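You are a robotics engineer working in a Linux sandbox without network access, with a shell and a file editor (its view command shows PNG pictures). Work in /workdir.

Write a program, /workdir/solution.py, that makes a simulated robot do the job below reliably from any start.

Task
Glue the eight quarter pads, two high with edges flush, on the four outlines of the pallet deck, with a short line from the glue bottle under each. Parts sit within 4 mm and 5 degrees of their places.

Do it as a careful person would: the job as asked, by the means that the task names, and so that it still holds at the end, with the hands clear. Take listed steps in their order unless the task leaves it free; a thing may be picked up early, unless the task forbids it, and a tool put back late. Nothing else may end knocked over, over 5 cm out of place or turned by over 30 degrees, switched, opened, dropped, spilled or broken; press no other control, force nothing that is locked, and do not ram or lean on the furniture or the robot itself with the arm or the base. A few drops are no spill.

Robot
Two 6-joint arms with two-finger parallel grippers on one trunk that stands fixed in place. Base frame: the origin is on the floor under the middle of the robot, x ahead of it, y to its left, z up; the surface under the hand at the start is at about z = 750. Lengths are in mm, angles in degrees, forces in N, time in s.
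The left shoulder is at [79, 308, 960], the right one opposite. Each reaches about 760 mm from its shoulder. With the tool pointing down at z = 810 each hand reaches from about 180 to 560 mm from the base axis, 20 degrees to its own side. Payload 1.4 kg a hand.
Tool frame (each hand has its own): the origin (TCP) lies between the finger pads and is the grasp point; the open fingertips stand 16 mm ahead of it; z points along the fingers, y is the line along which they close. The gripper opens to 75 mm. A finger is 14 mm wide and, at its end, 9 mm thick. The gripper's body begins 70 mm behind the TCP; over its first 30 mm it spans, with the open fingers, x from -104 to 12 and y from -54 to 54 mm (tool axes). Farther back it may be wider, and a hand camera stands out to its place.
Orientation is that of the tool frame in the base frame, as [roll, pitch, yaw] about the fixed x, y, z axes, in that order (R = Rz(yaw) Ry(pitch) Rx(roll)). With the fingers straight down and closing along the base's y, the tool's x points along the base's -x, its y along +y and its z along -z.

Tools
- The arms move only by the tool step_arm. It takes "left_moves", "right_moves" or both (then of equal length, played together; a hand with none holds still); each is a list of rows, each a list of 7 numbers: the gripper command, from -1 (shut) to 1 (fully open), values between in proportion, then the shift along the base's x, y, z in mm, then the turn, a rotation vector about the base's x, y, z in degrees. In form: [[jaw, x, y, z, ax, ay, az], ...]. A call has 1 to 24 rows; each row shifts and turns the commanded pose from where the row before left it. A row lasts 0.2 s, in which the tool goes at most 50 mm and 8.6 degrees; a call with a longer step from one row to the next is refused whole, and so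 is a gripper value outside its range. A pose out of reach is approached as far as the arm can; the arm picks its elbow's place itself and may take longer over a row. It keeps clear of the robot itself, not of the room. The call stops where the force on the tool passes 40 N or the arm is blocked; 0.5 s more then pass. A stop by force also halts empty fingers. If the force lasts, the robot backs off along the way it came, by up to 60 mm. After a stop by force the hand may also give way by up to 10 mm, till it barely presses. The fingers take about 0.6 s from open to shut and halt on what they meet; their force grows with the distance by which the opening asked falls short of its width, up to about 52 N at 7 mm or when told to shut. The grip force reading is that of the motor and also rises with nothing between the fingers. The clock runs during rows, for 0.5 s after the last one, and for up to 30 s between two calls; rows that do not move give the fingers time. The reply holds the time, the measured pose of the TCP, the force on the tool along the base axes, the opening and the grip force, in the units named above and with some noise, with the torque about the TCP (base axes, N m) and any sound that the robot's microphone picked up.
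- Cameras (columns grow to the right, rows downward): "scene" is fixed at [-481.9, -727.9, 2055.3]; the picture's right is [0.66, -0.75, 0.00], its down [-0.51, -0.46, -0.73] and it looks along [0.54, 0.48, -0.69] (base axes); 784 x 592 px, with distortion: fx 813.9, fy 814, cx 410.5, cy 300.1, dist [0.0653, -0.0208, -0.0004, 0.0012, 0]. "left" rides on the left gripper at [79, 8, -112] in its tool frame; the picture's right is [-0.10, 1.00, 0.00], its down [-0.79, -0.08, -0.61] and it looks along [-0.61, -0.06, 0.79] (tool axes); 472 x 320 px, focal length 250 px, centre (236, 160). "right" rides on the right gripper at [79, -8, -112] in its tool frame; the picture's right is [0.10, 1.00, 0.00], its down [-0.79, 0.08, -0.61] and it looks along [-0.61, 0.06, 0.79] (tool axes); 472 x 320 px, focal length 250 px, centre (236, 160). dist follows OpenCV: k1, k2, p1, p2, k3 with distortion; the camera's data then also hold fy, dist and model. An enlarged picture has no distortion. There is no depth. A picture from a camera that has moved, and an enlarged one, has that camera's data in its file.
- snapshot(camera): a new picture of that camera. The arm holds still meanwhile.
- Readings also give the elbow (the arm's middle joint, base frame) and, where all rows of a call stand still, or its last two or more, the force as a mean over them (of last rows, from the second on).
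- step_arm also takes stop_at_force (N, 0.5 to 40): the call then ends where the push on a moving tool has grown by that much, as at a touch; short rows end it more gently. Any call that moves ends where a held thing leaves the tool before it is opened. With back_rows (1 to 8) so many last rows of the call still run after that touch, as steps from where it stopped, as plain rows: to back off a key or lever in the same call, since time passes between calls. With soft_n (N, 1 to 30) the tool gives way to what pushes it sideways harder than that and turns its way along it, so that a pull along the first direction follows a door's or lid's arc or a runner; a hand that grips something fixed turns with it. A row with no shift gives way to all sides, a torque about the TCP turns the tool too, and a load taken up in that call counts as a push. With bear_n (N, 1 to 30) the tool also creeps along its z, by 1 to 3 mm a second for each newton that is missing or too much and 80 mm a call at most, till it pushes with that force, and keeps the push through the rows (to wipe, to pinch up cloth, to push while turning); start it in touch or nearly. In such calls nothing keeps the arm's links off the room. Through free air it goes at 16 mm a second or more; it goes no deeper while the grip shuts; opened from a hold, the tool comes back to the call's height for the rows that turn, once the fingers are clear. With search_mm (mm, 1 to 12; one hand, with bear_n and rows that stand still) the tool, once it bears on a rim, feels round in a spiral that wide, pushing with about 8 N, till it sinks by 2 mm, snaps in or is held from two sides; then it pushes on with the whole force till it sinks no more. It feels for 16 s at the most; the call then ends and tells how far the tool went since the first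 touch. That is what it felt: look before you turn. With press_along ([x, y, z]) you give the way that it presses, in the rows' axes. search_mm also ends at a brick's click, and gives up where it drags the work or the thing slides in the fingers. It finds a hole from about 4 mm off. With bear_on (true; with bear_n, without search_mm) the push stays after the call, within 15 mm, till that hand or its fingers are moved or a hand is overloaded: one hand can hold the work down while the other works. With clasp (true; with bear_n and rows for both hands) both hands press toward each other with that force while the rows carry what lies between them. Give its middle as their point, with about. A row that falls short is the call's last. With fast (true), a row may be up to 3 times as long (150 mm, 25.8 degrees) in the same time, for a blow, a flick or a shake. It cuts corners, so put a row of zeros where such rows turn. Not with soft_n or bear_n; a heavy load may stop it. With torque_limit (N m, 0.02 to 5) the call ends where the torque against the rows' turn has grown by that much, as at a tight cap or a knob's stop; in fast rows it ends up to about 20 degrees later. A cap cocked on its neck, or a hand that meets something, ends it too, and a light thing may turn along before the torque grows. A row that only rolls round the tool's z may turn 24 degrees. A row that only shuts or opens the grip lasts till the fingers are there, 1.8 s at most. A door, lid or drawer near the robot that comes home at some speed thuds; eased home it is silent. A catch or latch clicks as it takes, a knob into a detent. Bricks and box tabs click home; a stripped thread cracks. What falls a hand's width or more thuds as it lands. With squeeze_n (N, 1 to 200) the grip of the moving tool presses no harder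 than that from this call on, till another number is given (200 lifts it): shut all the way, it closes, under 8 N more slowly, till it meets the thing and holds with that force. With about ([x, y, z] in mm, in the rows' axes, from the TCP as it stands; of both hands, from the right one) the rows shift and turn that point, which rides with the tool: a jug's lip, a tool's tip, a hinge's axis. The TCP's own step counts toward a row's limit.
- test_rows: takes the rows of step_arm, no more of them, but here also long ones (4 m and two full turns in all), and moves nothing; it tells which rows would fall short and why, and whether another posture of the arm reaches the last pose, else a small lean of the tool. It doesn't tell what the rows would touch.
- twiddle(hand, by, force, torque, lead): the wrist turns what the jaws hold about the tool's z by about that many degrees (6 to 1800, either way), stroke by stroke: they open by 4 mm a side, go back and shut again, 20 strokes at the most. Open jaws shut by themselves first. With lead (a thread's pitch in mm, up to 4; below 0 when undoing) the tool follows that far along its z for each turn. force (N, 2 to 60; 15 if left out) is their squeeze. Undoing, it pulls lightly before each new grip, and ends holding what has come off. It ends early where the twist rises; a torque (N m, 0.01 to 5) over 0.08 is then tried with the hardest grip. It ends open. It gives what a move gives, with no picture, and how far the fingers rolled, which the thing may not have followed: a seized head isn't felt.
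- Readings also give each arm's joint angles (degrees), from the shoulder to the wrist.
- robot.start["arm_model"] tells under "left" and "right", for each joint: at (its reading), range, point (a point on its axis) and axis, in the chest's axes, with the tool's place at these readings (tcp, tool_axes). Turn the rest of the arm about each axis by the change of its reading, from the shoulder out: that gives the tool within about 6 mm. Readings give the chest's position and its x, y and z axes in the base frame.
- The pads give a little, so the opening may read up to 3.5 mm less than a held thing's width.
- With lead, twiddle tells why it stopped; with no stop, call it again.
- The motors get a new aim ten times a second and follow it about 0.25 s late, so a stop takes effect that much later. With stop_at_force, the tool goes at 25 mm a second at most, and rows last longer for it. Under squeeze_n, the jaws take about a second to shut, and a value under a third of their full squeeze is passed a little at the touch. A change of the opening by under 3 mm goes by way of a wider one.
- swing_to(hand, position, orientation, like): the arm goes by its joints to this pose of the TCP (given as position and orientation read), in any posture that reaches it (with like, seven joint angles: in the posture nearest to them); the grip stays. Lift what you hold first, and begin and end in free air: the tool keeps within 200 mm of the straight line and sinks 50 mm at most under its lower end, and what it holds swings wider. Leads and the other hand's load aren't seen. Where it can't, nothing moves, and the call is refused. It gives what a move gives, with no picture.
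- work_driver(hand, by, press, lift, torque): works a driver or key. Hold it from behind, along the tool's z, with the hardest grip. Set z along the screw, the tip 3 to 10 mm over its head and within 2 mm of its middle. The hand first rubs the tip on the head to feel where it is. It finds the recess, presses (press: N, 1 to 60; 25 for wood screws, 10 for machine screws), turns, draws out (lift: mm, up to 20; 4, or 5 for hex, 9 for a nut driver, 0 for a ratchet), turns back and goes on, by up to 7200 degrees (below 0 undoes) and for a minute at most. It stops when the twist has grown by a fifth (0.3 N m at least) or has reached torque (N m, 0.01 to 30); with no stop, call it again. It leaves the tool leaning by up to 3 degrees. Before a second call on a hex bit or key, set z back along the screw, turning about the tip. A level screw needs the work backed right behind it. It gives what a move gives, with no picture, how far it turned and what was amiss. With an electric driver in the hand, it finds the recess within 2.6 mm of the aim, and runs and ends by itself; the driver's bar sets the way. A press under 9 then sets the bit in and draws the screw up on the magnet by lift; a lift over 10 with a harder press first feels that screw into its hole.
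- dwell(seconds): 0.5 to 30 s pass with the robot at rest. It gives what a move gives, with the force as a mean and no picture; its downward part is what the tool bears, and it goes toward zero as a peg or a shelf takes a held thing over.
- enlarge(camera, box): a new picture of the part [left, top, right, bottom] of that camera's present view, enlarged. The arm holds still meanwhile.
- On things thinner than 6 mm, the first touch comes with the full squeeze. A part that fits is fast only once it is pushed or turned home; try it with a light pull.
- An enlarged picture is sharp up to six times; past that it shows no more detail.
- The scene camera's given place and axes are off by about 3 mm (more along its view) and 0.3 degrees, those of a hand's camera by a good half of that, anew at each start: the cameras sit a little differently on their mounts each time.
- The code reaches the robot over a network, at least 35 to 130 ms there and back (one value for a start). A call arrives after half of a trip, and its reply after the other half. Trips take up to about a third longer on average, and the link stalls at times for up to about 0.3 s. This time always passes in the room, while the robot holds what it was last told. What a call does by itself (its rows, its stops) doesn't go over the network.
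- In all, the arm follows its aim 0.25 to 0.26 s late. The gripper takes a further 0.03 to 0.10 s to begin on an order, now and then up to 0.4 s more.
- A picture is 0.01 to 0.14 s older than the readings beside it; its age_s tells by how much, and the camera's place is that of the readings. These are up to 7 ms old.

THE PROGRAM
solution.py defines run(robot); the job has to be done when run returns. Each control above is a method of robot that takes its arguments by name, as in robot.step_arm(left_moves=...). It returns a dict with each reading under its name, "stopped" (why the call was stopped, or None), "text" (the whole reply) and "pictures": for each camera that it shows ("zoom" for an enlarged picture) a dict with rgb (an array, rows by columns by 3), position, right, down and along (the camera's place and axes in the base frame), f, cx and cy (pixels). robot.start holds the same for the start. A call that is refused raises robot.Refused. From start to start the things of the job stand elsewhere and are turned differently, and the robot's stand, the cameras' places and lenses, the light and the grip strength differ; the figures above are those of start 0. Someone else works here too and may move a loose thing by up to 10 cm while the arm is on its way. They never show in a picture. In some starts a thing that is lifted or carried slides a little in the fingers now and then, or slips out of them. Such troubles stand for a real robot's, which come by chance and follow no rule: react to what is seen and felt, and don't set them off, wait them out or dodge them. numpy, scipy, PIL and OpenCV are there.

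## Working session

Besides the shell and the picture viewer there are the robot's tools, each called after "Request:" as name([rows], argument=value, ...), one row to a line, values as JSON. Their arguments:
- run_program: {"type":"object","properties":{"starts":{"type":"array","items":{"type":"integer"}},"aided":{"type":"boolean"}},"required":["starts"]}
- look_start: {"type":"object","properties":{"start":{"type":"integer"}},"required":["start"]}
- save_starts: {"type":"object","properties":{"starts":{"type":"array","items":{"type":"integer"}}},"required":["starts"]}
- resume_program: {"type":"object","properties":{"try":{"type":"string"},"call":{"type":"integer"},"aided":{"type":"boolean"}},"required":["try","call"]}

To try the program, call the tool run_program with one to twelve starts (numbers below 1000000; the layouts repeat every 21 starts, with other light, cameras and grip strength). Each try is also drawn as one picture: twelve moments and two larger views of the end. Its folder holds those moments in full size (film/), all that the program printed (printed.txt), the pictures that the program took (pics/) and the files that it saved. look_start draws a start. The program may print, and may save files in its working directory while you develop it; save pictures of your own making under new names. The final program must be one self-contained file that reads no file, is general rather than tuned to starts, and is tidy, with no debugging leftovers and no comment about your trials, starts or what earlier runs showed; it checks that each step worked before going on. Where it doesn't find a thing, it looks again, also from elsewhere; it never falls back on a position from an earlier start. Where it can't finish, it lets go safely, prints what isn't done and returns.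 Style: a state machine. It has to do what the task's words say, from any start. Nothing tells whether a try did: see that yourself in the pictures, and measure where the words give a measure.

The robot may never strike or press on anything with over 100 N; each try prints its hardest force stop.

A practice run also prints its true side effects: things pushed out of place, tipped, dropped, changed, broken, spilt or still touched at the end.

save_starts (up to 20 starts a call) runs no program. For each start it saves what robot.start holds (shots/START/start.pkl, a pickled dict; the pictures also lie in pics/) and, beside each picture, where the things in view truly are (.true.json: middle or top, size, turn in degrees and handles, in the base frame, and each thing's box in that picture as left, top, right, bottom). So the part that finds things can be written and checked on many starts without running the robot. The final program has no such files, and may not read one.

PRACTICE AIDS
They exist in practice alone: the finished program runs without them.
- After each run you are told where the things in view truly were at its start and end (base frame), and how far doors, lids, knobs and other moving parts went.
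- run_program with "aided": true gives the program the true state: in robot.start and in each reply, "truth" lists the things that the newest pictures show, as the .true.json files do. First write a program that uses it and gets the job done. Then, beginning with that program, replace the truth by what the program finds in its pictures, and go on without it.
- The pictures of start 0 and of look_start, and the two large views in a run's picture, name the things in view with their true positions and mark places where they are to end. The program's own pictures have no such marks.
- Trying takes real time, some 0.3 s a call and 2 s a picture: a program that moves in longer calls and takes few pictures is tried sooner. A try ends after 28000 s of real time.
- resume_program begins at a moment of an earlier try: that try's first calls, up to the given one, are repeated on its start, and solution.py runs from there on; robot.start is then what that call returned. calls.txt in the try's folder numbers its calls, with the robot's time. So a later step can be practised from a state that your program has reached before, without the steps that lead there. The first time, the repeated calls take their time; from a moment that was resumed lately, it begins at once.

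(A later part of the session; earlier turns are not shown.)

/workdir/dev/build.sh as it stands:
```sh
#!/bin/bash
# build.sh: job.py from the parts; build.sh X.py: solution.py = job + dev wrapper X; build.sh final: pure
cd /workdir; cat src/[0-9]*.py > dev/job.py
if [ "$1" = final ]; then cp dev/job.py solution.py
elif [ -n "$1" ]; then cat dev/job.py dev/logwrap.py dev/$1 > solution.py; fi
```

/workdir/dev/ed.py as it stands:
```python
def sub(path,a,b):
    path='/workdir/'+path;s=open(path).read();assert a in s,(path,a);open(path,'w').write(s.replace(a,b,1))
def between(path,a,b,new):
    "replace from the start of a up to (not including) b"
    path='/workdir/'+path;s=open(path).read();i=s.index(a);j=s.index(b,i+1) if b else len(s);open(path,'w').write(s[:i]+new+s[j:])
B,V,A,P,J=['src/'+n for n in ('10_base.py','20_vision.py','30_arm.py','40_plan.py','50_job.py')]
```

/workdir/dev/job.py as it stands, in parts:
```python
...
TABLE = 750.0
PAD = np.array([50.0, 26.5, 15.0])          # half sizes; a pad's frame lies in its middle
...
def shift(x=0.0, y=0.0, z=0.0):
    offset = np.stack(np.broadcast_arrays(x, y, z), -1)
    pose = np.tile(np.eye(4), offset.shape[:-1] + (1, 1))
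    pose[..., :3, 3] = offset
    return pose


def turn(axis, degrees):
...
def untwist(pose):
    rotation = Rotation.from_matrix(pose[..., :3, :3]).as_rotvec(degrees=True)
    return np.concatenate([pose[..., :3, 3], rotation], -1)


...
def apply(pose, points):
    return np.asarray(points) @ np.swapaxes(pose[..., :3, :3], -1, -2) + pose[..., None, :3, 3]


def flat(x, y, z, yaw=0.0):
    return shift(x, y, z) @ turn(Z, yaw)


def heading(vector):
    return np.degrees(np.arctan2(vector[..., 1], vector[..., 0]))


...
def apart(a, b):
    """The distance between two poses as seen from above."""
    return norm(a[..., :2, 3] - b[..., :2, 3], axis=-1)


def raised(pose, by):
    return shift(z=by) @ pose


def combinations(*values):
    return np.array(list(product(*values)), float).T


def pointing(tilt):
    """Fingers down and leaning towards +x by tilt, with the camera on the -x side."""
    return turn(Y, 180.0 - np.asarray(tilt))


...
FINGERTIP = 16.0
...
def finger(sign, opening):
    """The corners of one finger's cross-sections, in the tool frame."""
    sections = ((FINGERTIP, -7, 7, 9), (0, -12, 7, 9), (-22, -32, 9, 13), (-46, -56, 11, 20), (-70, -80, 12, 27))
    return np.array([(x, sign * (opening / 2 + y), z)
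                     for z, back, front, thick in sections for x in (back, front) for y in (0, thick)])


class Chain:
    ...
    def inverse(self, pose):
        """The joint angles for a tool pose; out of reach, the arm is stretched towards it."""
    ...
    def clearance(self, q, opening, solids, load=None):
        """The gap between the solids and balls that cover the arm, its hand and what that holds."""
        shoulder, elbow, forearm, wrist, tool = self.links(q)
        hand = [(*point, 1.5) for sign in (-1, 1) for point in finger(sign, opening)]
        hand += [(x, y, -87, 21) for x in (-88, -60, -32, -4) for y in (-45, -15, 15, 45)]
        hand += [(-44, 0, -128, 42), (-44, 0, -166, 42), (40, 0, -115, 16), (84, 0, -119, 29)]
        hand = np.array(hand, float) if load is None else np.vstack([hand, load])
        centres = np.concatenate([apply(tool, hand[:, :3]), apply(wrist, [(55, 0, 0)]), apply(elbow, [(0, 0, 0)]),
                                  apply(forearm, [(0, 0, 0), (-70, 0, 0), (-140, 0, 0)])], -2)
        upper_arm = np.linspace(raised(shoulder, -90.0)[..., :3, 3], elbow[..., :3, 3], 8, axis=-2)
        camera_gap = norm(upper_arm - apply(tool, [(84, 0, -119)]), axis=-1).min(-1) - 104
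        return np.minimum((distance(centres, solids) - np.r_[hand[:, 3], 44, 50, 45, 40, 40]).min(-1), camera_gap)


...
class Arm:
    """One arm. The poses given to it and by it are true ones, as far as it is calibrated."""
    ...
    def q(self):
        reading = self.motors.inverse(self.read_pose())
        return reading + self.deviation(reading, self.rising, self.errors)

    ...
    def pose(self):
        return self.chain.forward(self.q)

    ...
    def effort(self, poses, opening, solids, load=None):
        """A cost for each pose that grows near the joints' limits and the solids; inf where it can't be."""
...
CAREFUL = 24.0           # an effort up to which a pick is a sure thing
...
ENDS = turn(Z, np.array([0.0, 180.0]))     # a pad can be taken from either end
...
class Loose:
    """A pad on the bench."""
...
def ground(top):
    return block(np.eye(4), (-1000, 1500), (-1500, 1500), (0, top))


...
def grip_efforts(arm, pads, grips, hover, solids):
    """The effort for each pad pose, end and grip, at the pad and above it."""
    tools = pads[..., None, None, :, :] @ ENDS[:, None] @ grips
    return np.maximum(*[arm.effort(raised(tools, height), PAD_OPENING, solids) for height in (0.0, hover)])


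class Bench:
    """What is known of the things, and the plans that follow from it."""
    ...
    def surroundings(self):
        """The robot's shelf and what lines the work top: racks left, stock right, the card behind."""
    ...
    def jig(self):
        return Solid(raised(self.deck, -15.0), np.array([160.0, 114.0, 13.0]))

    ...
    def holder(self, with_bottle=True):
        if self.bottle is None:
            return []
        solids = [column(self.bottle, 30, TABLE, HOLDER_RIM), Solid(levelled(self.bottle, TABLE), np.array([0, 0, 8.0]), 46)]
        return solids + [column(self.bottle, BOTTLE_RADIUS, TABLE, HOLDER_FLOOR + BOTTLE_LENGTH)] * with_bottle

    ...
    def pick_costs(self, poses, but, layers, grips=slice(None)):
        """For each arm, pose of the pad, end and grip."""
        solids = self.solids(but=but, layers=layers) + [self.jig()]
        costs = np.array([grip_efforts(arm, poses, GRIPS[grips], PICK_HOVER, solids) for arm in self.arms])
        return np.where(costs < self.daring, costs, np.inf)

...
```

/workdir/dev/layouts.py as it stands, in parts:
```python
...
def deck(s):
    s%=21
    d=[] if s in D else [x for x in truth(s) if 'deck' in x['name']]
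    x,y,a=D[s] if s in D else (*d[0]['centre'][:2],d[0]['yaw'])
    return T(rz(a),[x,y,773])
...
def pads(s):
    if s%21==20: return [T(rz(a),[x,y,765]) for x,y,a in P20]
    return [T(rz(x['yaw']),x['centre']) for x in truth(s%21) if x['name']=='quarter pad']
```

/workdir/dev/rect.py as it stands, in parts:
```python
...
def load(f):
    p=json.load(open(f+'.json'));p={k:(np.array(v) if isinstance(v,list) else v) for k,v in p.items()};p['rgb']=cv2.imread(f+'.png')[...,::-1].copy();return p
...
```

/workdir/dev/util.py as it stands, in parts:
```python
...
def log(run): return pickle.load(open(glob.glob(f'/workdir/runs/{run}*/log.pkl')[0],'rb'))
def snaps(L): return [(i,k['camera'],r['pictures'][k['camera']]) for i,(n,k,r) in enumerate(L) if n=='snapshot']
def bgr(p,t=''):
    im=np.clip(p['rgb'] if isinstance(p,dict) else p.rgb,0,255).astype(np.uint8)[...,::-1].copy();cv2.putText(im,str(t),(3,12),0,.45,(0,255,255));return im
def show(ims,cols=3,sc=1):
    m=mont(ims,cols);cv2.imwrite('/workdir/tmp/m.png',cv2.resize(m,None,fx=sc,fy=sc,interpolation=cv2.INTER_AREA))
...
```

```bash
cd /workdir/dev; python - <<'E'
from util import *
L=log('020_start15')
k=[i for i,(n,a,r) in enumerate(L) if r.get('stopped')][0]
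for i in range(k-8,k+4):
    n,a,r=L[i]
    print(i,n,len(a.get('right_moves',[])),r.get('right_position'),r.get('right_orientation'),r.get('right_force'),r.get('right_gripper_width'),r.get('right_joint angles'))
S=[(i,p) for i,c,p in snaps(L) if k-8<i<k+14]
show([bgr(p,i) for i,p in S[:6]],3)
E
```

```text
119 step_arm 2 [491.9, -141.5, 775.8] [-169.7, -0.7, -93.0] [0.1, 0.4, 0.3] 71.9 [27.0, 49.5, 0.0, 82.5, 39.4, 95.7, -60.5]
120 step_arm 6 [479.7, -139.9, 815.3] [-170.4, -0.9, -93.2] [1.0, -0.1, -0.9] 71.9 [27.8, 44.0, 0.0, 82.5, 45.6, 95.7, -59.4]
121 step_arm 12 [432.9, -179.0, 901.0] [-179.2, 14.7, -147.7] [0.0, -0.1, 1.2] 71.9 [18.3, 24.0, 0.0, 92.7, 48.8, 87.3, -13.5]
122 snapshot 0 None None None None None
123 step_arm 6 [357.9, -156.0, 900.9] [-179.2, 14.5, -132.4] [3.3, 0.6, -0.7] 71.9 [26.2, 11.4, 0.0, 109.4, 45.4, 85.6, -20.7]
124 snapshot 0 None None None None None
125 step_arm 11 [384.6, -102.2, 822.6] [-165.4, -1.2, -85.1] [-1.7, 0.0, 1.4] 71.9 [40.9, 27.8, 0.0, 109.2, 31.7, 99.5, -55.1]
126 snapshot 0 None None None None None
127 step_arm 8 [404.9, -100.8, 796.5] [-162.9, -0.5, -85.2] [-0.7, 0.2, 0.7] 71.9 [39.5, 32.6, 0.0, 109.2, 24.3, 100.1, -56.7]
128 dwell 0 [404.9, -100.7, 796.4] [-162.9, -0.5, -85.2] [0.5, -0.5, 0.4] 71.9 [39.5, 32.6, 0.0, 109.2, 24.3, 100.0, -56.7]
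129 step_arm 2 [404.9, -100.7, 796.4] [-162.9, -0.5, -85.2] [-0.4, 0.2, 0.3] 71.9 [39.5, 32.6, 0.0, 109.2, 24.2, 100.0, -56.7]
130 step_arm 10 [404.8, -103.3, 852.6] [-163.2, -0.5, -85.1] [-0.6, 0.3, -2.8] 71.9 [39.1, 25.8, 0.0, 105.0, 35.4, 99.7, -57.1]
```

View /workdir/tmp/m.png

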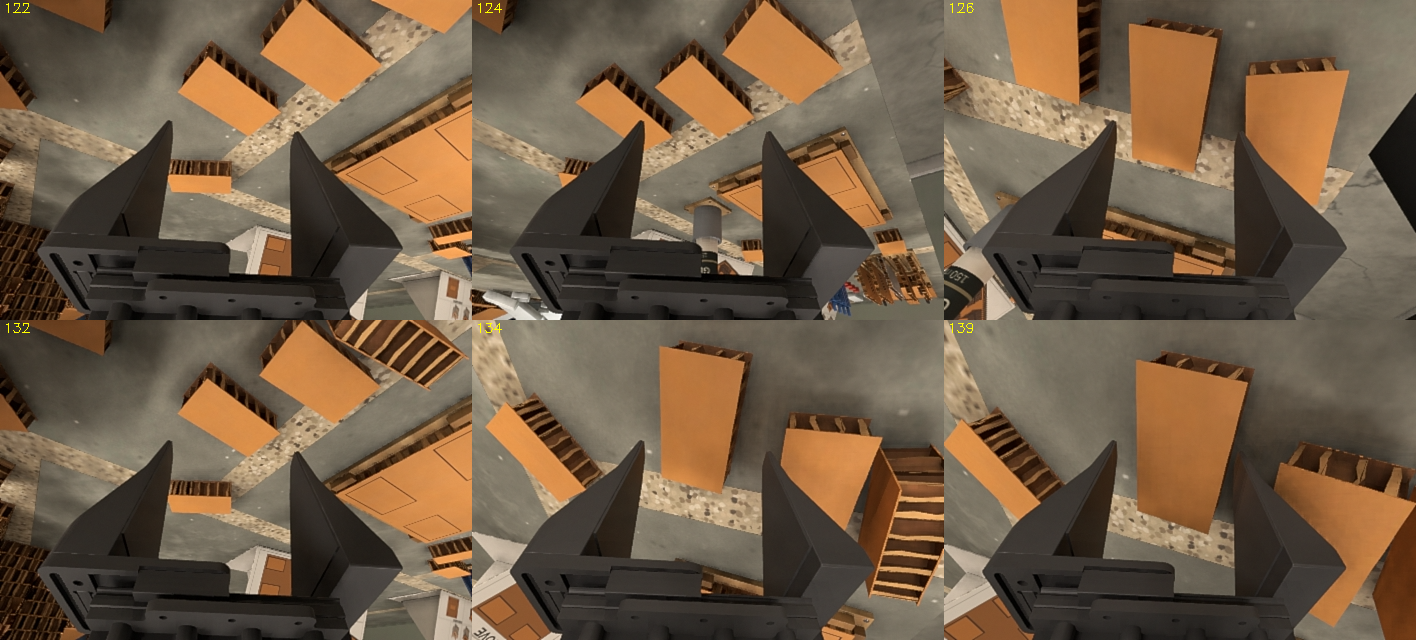

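```bash
cd /workdir/dev; cat > t4.py <<'E'
from util import *
class RB: start=pickle.load(open('../shots/0/start.pkl','rb'))
def grips(tilt,back,roll,yaw):
    R=turn(Z,yaw)@turn(X,roll)@pointing(tilt)
    tips=apply(R,np.vstack([finger(s,70)[:4] for s in (-1,1)]))
    z=-PAD[Z]+5-np.abs(roll)/4-tips[...,Z].min(-1)
    ya=R[:,:3,Y];xm=8*R[:,X,Z]
    y=(xm*ya[:,X]+(2.5-z)*ya[:,Z])/ya[:,Y]
    G=shift(-back,y,z)@R
    c=apply(G,[(0,-28,9),(0,28,9)])
    return G,(PAD[X]-np.abs(c[...,X])).min(1)
T,Bk,Ro,Ya=combinations((-50,-42,-35,-28,-20,-10,0,10,20,28,35,42,48,54),(-48,-42,-34,-24,-12,0,12,24,34,42,48),(0,-9,9,-16,16),(0,-18,18))
G,bite=grips(T,Bk,Ro,Ya);k=bite>6;G,bite,T,Bk,Ro,Ya=[x[k] for x in (G,bite,T,Bk,Ro,Ya)]
C=.1*np.abs(T)+.8*np.abs(Ro)+.6*np.abs(Ya)+20*np.exp(-(bite-6)/8)
print(len(G))
for s in range(21):
    D=layouts.deck(s);arms=[a for a in (Arm(RB,'left'),Arm(RB,'right')) if apart(a.chain.stand,D)<670]
    b=Bench(D,arms);b.bottle=D@shift(90,180,-5);b.loose=[Loose(p,100,3) for p in layouts.pads(s)]
    for p in b.loose:
        b.daring=CAREFUL;c=b.pick_costs(p.pose,p,0).min()
        if not np.isfinite(c):
            a=min(arms,key=lambda a:apart(a.chain.stand,p.pose));v=p.pose[:3,3]-a.chain.stand[:3,3]
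            o=f'{s} r{norm(v[:2]):.0f}/a{abs((heading(v)-heading(p.pose[:3,0])+90)%180-90):.0f}'
            sol=b.surroundings()+b.holder()+[b.jig()]
            E=np.array([grip_efforts(a,p.pose,G,40.,sol) for a in arms]);t=E+C
            for n in np.argsort(t.ravel())[:2]:
                ai,e,g=np.unravel_index(n,t.shape)
                if np.isfinite(t[ai,e,g]): q=arms[ai].chain.inverse(p.pose@ENDS[e]@G[g]);o+=f' | {arms[ai].hand[0]} t{T[g]:.0f} b{Bk[g]:.0f} r{Ro[g]:.0f} y{Ya[g]:.0f} bite{bite[g]:.0f} E{E[ai,e,g]:.0f} j3 {q[2]:.0f} j6 {q[5]:.0f}'
            print(o)
E
time python t4.py
```

```text
1496
0 r662/a6 | r t54 b24 r0 y0 bite33 E1 j3 72 j6 4 | r t54 b12 r0 y0 bite45 E1 j3 67 j6 4
0 r574/a86 | l t0 b12 r16 y0 bite38 E7 j3 53 j6 -91 | l t0 b0 r16 y0 bite50 E8 j3 54 j6 -90
1 r560/a84 | l t0 b0 r-16 y0 bite50 E3 j3 63 j6 92 | l t0 b-12 r-16 y0 bite38 E3 j3 63 j6 90
1 r613/a66 | r t54 b12 r0 y-18 bite36 E3 j3 58 j6 -43 | r t54 b0 r0 y-18 bite34 E4 j3 57 j6 -42
3 r612/a75 | l t35 b12 r-16 y-18 bite34 E4 j3 58 j6 60 | l t35 b0 r-16 y-18 bite37 E5 j3 56 j6 59
3 r663/a64 | r t54 b12 r-16 y-18 bite36 E4 j3 57 j6 -46 | r t54 b0 r-16 y-18 bite35 E4 j3 55 j6 -45
4 r596/a42 | l t35 b12 r9 y-18 bite35 E12 j3 50 j6 -62 | l t42 b-12 r9 y-18 bite23 E12 j3 47 j6 -60
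4 r516/a61 | l t28 b34 r0 y-18 bite11 E10 j3 80 j6 46 | l t20 b24 r-16 y-18 bite20 E4 j3 89 j6 45
5 r693/a16 | r t54 b24 r0 y18 bite24 E9 j3 46 j6 13 | r t54 b34 r0 y18 bite14 E5 j3 52 j6 13
5 r580/a68 | l t54 b12 r-9 y0 bite45 E3 j3 60 j6 72 | l t48 b12 r-9 y0 bite45 E4 j3 58 j6 72
6 r603/a54 | r t54 b-12 r0 y-18 bite22 E1 j3 73 j6 -27 | r t48 b-12 r0 y-18 bite23 E2 j3 65 j6 -30
6 r691/a52 | r t54 b24 r-16 y-18 bite24 E5 j3 54 j6 -36 | r t54 b12 r-16 y-18 bite36 E7 j3 50 j6 -35
6 r563/a74 | l t-20 b-12 r9 y0 bite41 E7 j3 52 j6 -95 | l t-20 b0 r9 y0 bite47 E7 j3 52 j6 -96
7 r549/a61 | l t10 b24 r9 y0 bite28 E7 j3 53 j6 -61 | l t10 b0 r16 y0 bite48 E4 j3 62 j6 -59
8 r623/a57 | r t35 b24 r16 y0 bite31 E5 j3 55 j6 61 | r t42 b12 r16 y0 bite44 E6 j3 59 j6 60
10 r596/a76 | l t35 b12 r-16 y0 bite43 E9 j3 50 j6 81 | l t42 b12 r-16 y0 bite44 E9 j3 50 j6 83
10 r640/a52 | l t42 b24 r-16 y0 bite32 E7 j3 57 j6 54 | l t42 b12 r-16 y0 bite44 E8 j3 53 j6 53
11 r641/a73 | r t54 b12 r-16 y-18 bite36 E3 j3 59 j6 -55 | r t54 b0 r-16 y-18 bite35 E3 j3 58 j6 -54
12 r610/a77 | l t54 b0 r9 y18 bite35 E5 j3 58 j6 -58 | l t54 b-12 r9 y18 bite23 E4 j3 58 j6 -56
12 r716/a19 | r t54 b42 r0 y0 bite15 E12 j3 44 j6 -15 | r t54 b34 r-9 y0 bite23 E9 j3 46 j6 -20
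12 r640/a54 | l t54 b24 r9 y0 bite33 E6 j3 52 j6 -54 | l t54 b34 r9 y0 bite23 E6 j3 54 j6 -55
13 r597/a70 | r t54 b12 r0 y-18 bite36 E3 j3 61 j6 -48 | r t54 b0 r0 y-18 bite34 E3 j3 61 j6 -47
14 r580/a59 | l t48 b12 r0 y18 bite36 E1 j3 75 j6 -38 | l t42 b12 r0 y18 bite35 E2 j3 68 j6 -39
15 r619/a64 | l t54 b12 r0 y-18 bite36 E3 j3 58 j6 40 | l t54 b0 r0 y-18 bite34 E4 j3 56 j6 39
15 r627/a76 | l t54 b24 r0 y18 bite24 E12 j3 46 j6 -4 | r t54 b12 r9 y18 bite36 E7 j3 50 j6 57
16 r588/a65 | r t54 b12 r-9 y0 bite45 E3 j3 61 j6 -68 | r t54 b0 r-9 y0 bite43 E3 j3 60 j6 -66
16 r579/a74 | l t28 b24 r16 y0 bite30 E3 j3 62 j6 -78 | l t35 b24 r16 y0 bite31 E2 j3 64 j6 -80
17 r702/a43
17 r546/a76 | r t0 b0 r9 y0 bite50 E8 j3 56 j6 100 | r t-10 b12 r9 y0 bite36 E7 j3 58 j6 98
18 r725/a60
19 r598/a49 | r t48 b-12 r0 y-18 bite23 E5 j3 70 j6 -26 | r t42 b-12 r0 y-18 bite24 E6 j3 60 j6 -27
19 r546/a89 | l t0 b0 r16 y0 bite50 E2 j3 68 j6 -86 | l t0 b0 r-16 y0 bite50 E2 j3 67 j6 84
20 r541/a81 | l t-10 b0 r-9 y0 bite48 E4 j3 58 j6 92 | l t0 b-12 r-9 y0 bite38 E5 j3 58 j6 93
20 r689/a25 | r t54 b34 r0 y0 bite23 E5 j3 52 j6 -20 | r t54 b42 r0 y0 bite15 E4 j3 57 j6 -20
real	0m3.013s
user	0m3.082s
sys	0m0.138s
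```

```bash
cd /workdir/dev; python - <<'E'
from ed import *
sub(B,'''        upper_arm = np.linspace(raised(shoulder, -90.0)[..., :3, 3], elbow[..., :3, 3], 8, axis=-2)
        camera_gap = norm(upper_arm - apply(tool, [(84, 0, -119)]), axis=-1).min(-1) - 104
''','''        upper_arm = np.linspace(raised(shoulder, -90.0)[..., :3, 3], elbow[..., :3, 3], 8, axis=-2)
        camera = apply(tool, [(84, 0, -119)])
        camera_gap = np.minimum(norm(upper_arm - camera, axis=-1).min(-1) - 104, camera[..., 0, Z] - 26 - TABLE)
''')
E
./build.sh; cd /workdir/dev; sed -i 's/28,35,42,48,54)/28,35,42,47,51)/; s/z=-PAD\[Z\]+5-np.abs(roll)\/4/z=-PAD[Z]+5-np.abs(roll)\/4+(roll==0)*.8*np.maximum(tilt-42,0)/; s/+.6\*np.abs(Ya)/+1.2*np.abs(Ya)/' t4.py; python t4.py
cat > t5.py <<'E'
from util import *
class RB: start=pickle.load(open('../shots/0/start.pkl','rb'))
for s in (17,18):
    D=layouts.deck(s);arms=[a for a in (Arm(RB,'left'),Arm(RB,'right')) if apart(a.chain.stand,D)<670]
    b=Bench(D,arms);b.bottle=D@shift(90,180,-5);b.loose=[Loose(p,100,3) for p in layouts.pads(s)]
    p=max(b.loose,key=lambda p:p.pose[0,3]);print(s,D[:2,3],b.bottle[:2,3],untwist(p.pose))
    sol=b.surroundings()+b.holder()+[b.jig(),ground(TABLE)]
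    lean,tilt,spin=combinations(np.arange(-60,61,10),(20,30,40,45,50,55,60,65),np.arange(-110,111,10))
    for name,pt in [('side',(x,y*(26.5+d),5)) for x in (-40,0,40) for y in (-1,1) for d in (14,24)]+[('end',(x*66,0,5)) for x in (-1,1)]+[('top',(x,y,21)) for x in (-36,0,36) for y in (-14,14)]:
        tip=apply(p.pose,[pt])[0];o=''
        for a in arms:
            st=flat(*tip,heading(tip-a.chain.stand[:3,3])+lean)@pointing(tilt)@turn(Z,spin)@shift(z=-FINGERTIP)
            E=a.effort(st,0.,sol);k=(E+.1*tilt).argmin()
            if np.isfinite(E[k]): o+=f' | {a.hand[0]} r{norm((tip-a.chain.stand[:3,3])[:2]):.0f} l{lean[k]} t{tilt[k]} s{spin[k]} E{E[k]:.0f} j3 {a.chain.inverse(st[k])[2]:.0f}'
        if o: print(name,pt,tip.round(),o)
E
python t5.py
```

```text
1490
0 r662/a6 | r t47 b24 r0 y0 bite33 E3 j3 61 j6 5 | r t47 b34 r0 y0 bite23 E2 j3 66 j6 5
0 r574/a86 | l t0 b12 r16 y0 bite38 E7 j3 53 j6 -91 | l t0 b0 r16 y0 bite50 E8 j3 54 j6 -90
1 r560/a84 | l t0 b0 r-16 y0 bite50 E3 j3 63 j6 92 | l t0 b-12 r-16 y0 bite38 E3 j3 63 j6 90
1 r613/a66 | r t47 b12 r-16 y0 bite45 E4 j3 56 j6 -70 | r t47 b24 r-16 y0 bite33 E4 j3 58 j6 -72
3 r612/a75 | l t35 b12 r-16 y-18 bite34 E4 j3 58 j6 60 | l t35 b0 r-16 y-18 bite37 E5 j3 56 j6 59
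3 r663/a64 | r t51 b12 r-16 y-18 bite36 E7 j3 54 j6 -47 | r t51 b24 r-16 y-18 bite24 E6 j3 56 j6 -48
4 r596/a42 | l t35 b12 r9 y-18 bite35 E12 j3 50 j6 -62 | l t42 b-12 r9 y-18 bite23 E12 j3 47 j6 -60
4 r516/a61 | l t28 b42 r-16 y0 bite12 E17 j3 97 j6 67 | l t20 b42 r-16 y0 bite11 E19 j3 92 j6 65
5 r693/a16 | l t51 b34 r0 y0 bite23 E18 j3 52 j6 13 | l t47 b42 r0 y0 bite15 E14 j3 48 j6 14
5 r580/a68 | l t47 b12 r-9 y0 bite45 E4 j3 58 j6 72 | l t47 b24 r-9 y0 bite33 E4 j3 58 j6 74
6 r603/a54 | r t42 b-24 r-16 y0 bite20 E4 j3 63 j6 -53 | r t35 b-12 r-16 y0 bite33 E8 j3 59 j6 -54
6 r691/a52 | r t51 b24 r-16 y-18 bite24 E9 j3 50 j6 -36 | r t51 b12 r-16 y-18 bite36 E13 j3 44 j6 -36
6 r563/a74 | l t-20 b-12 r9 y0 bite41 E7 j3 52 j6 -95 | l t-20 b0 r9 y0 bite47 E7 j3 52 j6 -96
7 r549/a61 | l t10 b24 r9 y0 bite28 E7 j3 53 j6 -61 | l t10 b0 r16 y0 bite48 E4 j3 62 j6 -59
8 r623/a57 | r t35 b24 r16 y0 bite31 E5 j3 55 j6 61 | r t42 b12 r16 y0 bite44 E6 j3 59 j6 60
10 r596/a76 | l t35 b12 r-16 y0 bite43 E9 j3 50 j6 81 | l t42 b12 r-16 y0 bite44 E9 j3 50 j6 83
10 r640/a52 | l t42 b24 r-16 y0 bite32 E7 j3 57 j6 54 | l t42 b12 r-16 y0 bite44 E8 j3 53 j6 53
11 r641/a73 | r t47 b12 r-16 y-18 bite35 E5 j3 54 j6 -57 | r t47 b0 r-16 y-18 bite36 E6 j3 53 j6 -56
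12 r610/a77 | l t47 b0 r9 y18 bite35 E8 j3 52 j6 -59 | l t42 b0 r16 y18 bite37 E3 j3 63 j6 -61
12 r716/a19 | r t51 b34 r-16 y0 bite23 E12 j3 46 j6 -25 | r t51 b42 r-16 y0 bite15 E8 j3 52 j6 -25
12 r640/a54 | l t47 b24 r16 y0 bite33 E4 j3 59 j6 -57 | l t47 b12 r16 y0 bite45 E5 j3 56 j6 -56
13 r597/a70 | r t42 b12 r-16 y0 bite44 E3 j3 59 j6 -75 | r t47 b12 r-16 y0 bite45 E3 j3 60 j6 -75
14 r580/a59 | l t28 b12 r16 y0 bite42 E3 j3 68 j6 -61 | l t20 b12 r16 y0 bite41 E4 j3 60 j6 -60
15 r619/a64 | l t47 b24 r-16 y0 bite33 E4 j3 58 j6 69 | l t47 b12 r-16 y0 bite45 E4 j3 56 j6 67
15 r627/a76 | r t47 b12 r16 y18 bite35 E3 j3 59 j6 60 | r t47 b0 r16 y18 bite36 E3 j3 59 j6 58
16 r588/a65 | r t47 b12 r-9 y0 bite45 E4 j3 58 j6 -68 | r t47 b24 r-9 y0 bite33 E3 j3 59 j6 -70
16 r579/a74 | l t28 b24 r16 y0 bite30 E3 j3 62 j6 -78 | l t35 b24 r16 y0 bite31 E2 j3 64 j6 -80
17 r702/a43
17 r546/a76 | r t0 b0 r9 y0 bite50 E8 j3 56 j6 100 | r t-10 b12 r9 y0 bite36 E7 j3 58 j6 98
18 r725/a60
19 r598/a49 | r t47 b-12 r0 y-18 bite23 E5 j3 68 j6 -26 | r t42 b-12 r0 y-18 bite24 E6 j3 60 j6 -27
19 r546/a89 | l t0 b0 r16 y0 bite50 E2 j3 68 j6 -86 | l t0 b0 r-16 y0 bite50 E2 j3 67 j6 84
20 r541/a81 | l t-10 b0 r-9 y0 bite48 E4 j3 58 j6 92 | l t0 b-12 r-9 y0 bite38 E5 j3 58 j6 93
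20 r689/a25 | r t51 b34 r0 y0 bite23 E12 j3 46 j6 -21 | r t51 b42 r0 y0 bite15 E8 j3 51 j6 -21
17 [415. 170.] [595.  80.] [729.  87. 765.   0.   0.  25.]
side (-40, -40.5, 5) [710.  33. 770.]  | r r730 l30.0 t60.0 s-80.0 E15 j3 44
side (-40, -50.5, 5) [714.  24. 770.]  | r r730 l20.0 t60.0 s-80.0 E12 j3 50
side (-40, 40.5, 5) [676. 107. 770.]  | l r645 l-20.0 t55.0 s-90.0 E4 j3 71
side (-40, 50.5, 5) [671. 116. 770.]  | l r639 l-10.0 t50.0 s-80.0 E4 j3 76
side (0, -50.5, 5) [750.  41. 770.]  | l r737 l0.0 t55.0 s-90.0 E68 j3 30
side (0, 40.5, 5) [712. 124. 770.]  | l r675 l-10.0 t55.0 s-40.0 E13 j3 60
side (0, 50.5, 5) [708. 133. 770.]  | l r669 l0.0 t50.0 s-30.0 E9 j3 58
side (40, 40.5, 5) [748. 141. 770.]  | l r706 l20.0 t60.0 s-90.0 E13 j3 66
side (40, 50.5, 5) [744. 150. 770.]  | l r700 l30.0 t55.0 s-70.0 E19 j3 55
end (-66, 0, 5) [669.  59. 770.]  | l r655 l-30.0 t60.0 s-90.0 E21 j3 58 | r r707 l0.0 t60.0 s90.0 E5 j3 62
top (-36, -14, 21) [702.  59. 786.]  | r r736 l30.0 t65.0 s-60.0 E23 j3 42
top (-36, 14, 21) [690.  84. 786.]  | l r666 l-20.0 t65.0 s-70.0 E9 j3 69 | r r738 l0.0 t65.0 s80.0 E32 j3 47
top (0, -14, 21) [735.  74. 786.]  | l r712 l-20.0 t60.0 s0.0 E35 j3 39
top (0, 14, 21) [723. 100. 786.]  | l r693 l-20.0 t55.0 s10.0 E18 j3 46
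top (36, -14, 21) [768.  90. 786.]  | l r738 l10.0 t65.0 s-70.0 E31 j3 50
top (36, 14, 21) [756. 115. 786.]  | l r720 l20.0 t55.0 s-80.0 E19 j3 50
18 [415. 120.] [595.  30.] [724.  -8. 765.  -0.  -0. -96.]
side (-40, -40.5, 5) [688.  36. 770.]  | l r681 l-10.0 t60.0 s-70.0 E18 j3 66 | r r712 l10.0 t65.0 s80.0 E25 j3 55
side (-40, -50.5, 5) [678.  37. 770.]  | l r672 l-20.0 t60.0 s-90.0 E6 j3 63 | r r704 l10.0 t60.0 s90.0 E17 j3 56
side (0, -40.5, 5) [684.  -4. 770.]  | r r690 l10.0 t60.0 s80.0 E6 j3 62
side (0, -50.5, 5) [674.  -3. 770.]  | r r682 l10.0 t55.0 s90.0 E5 j3 63
side (40, -40.5, 5) [680. -44. 770.]  | r r671 l0.0 t50.0 s80.0 E4 j3 67
side (40, -50.5, 5) [670. -43. 770.]  | r r662 l0.0 t50.0 s90.0 E4 j3 73
side (40, 40.5, 5) [760. -52. 770.]  | r r743 l10.0 t60.0 s-90.0 E16 j3 43
side (40, 50.5, 5) [770. -53. 770.]  | r r752 l10.0 t65.0 s-70.0 E31 j3 37
end (66, 0, 5) [717. -74. 770.]  | r r695 l0.0 t55.0 s90.0 E5 j3 63
top (-36, -14, 21) [714.  29. 786.]  | r r732 l40.0 t65.0 s-70.0 E53 j3 33
top (0, -14, 21) [710.  -7. 786.]  | r r713 l30.0 t65.0 s-70.0 E6 j3 60
top (0, 14, 21) [738.  -9. 786.]  | r r738 l30.0 t65.0 s-80.0 E11 j3 46
top (36, -14, 21) [706. -42. 786.]  | r r696 l20.0 t65.0 s-70.0 E1 j3 73
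top (36, 14, 21) [734. -45. 786.]  | r r721 l20.0 t65.0 s-80.0 E3 j3 62
```

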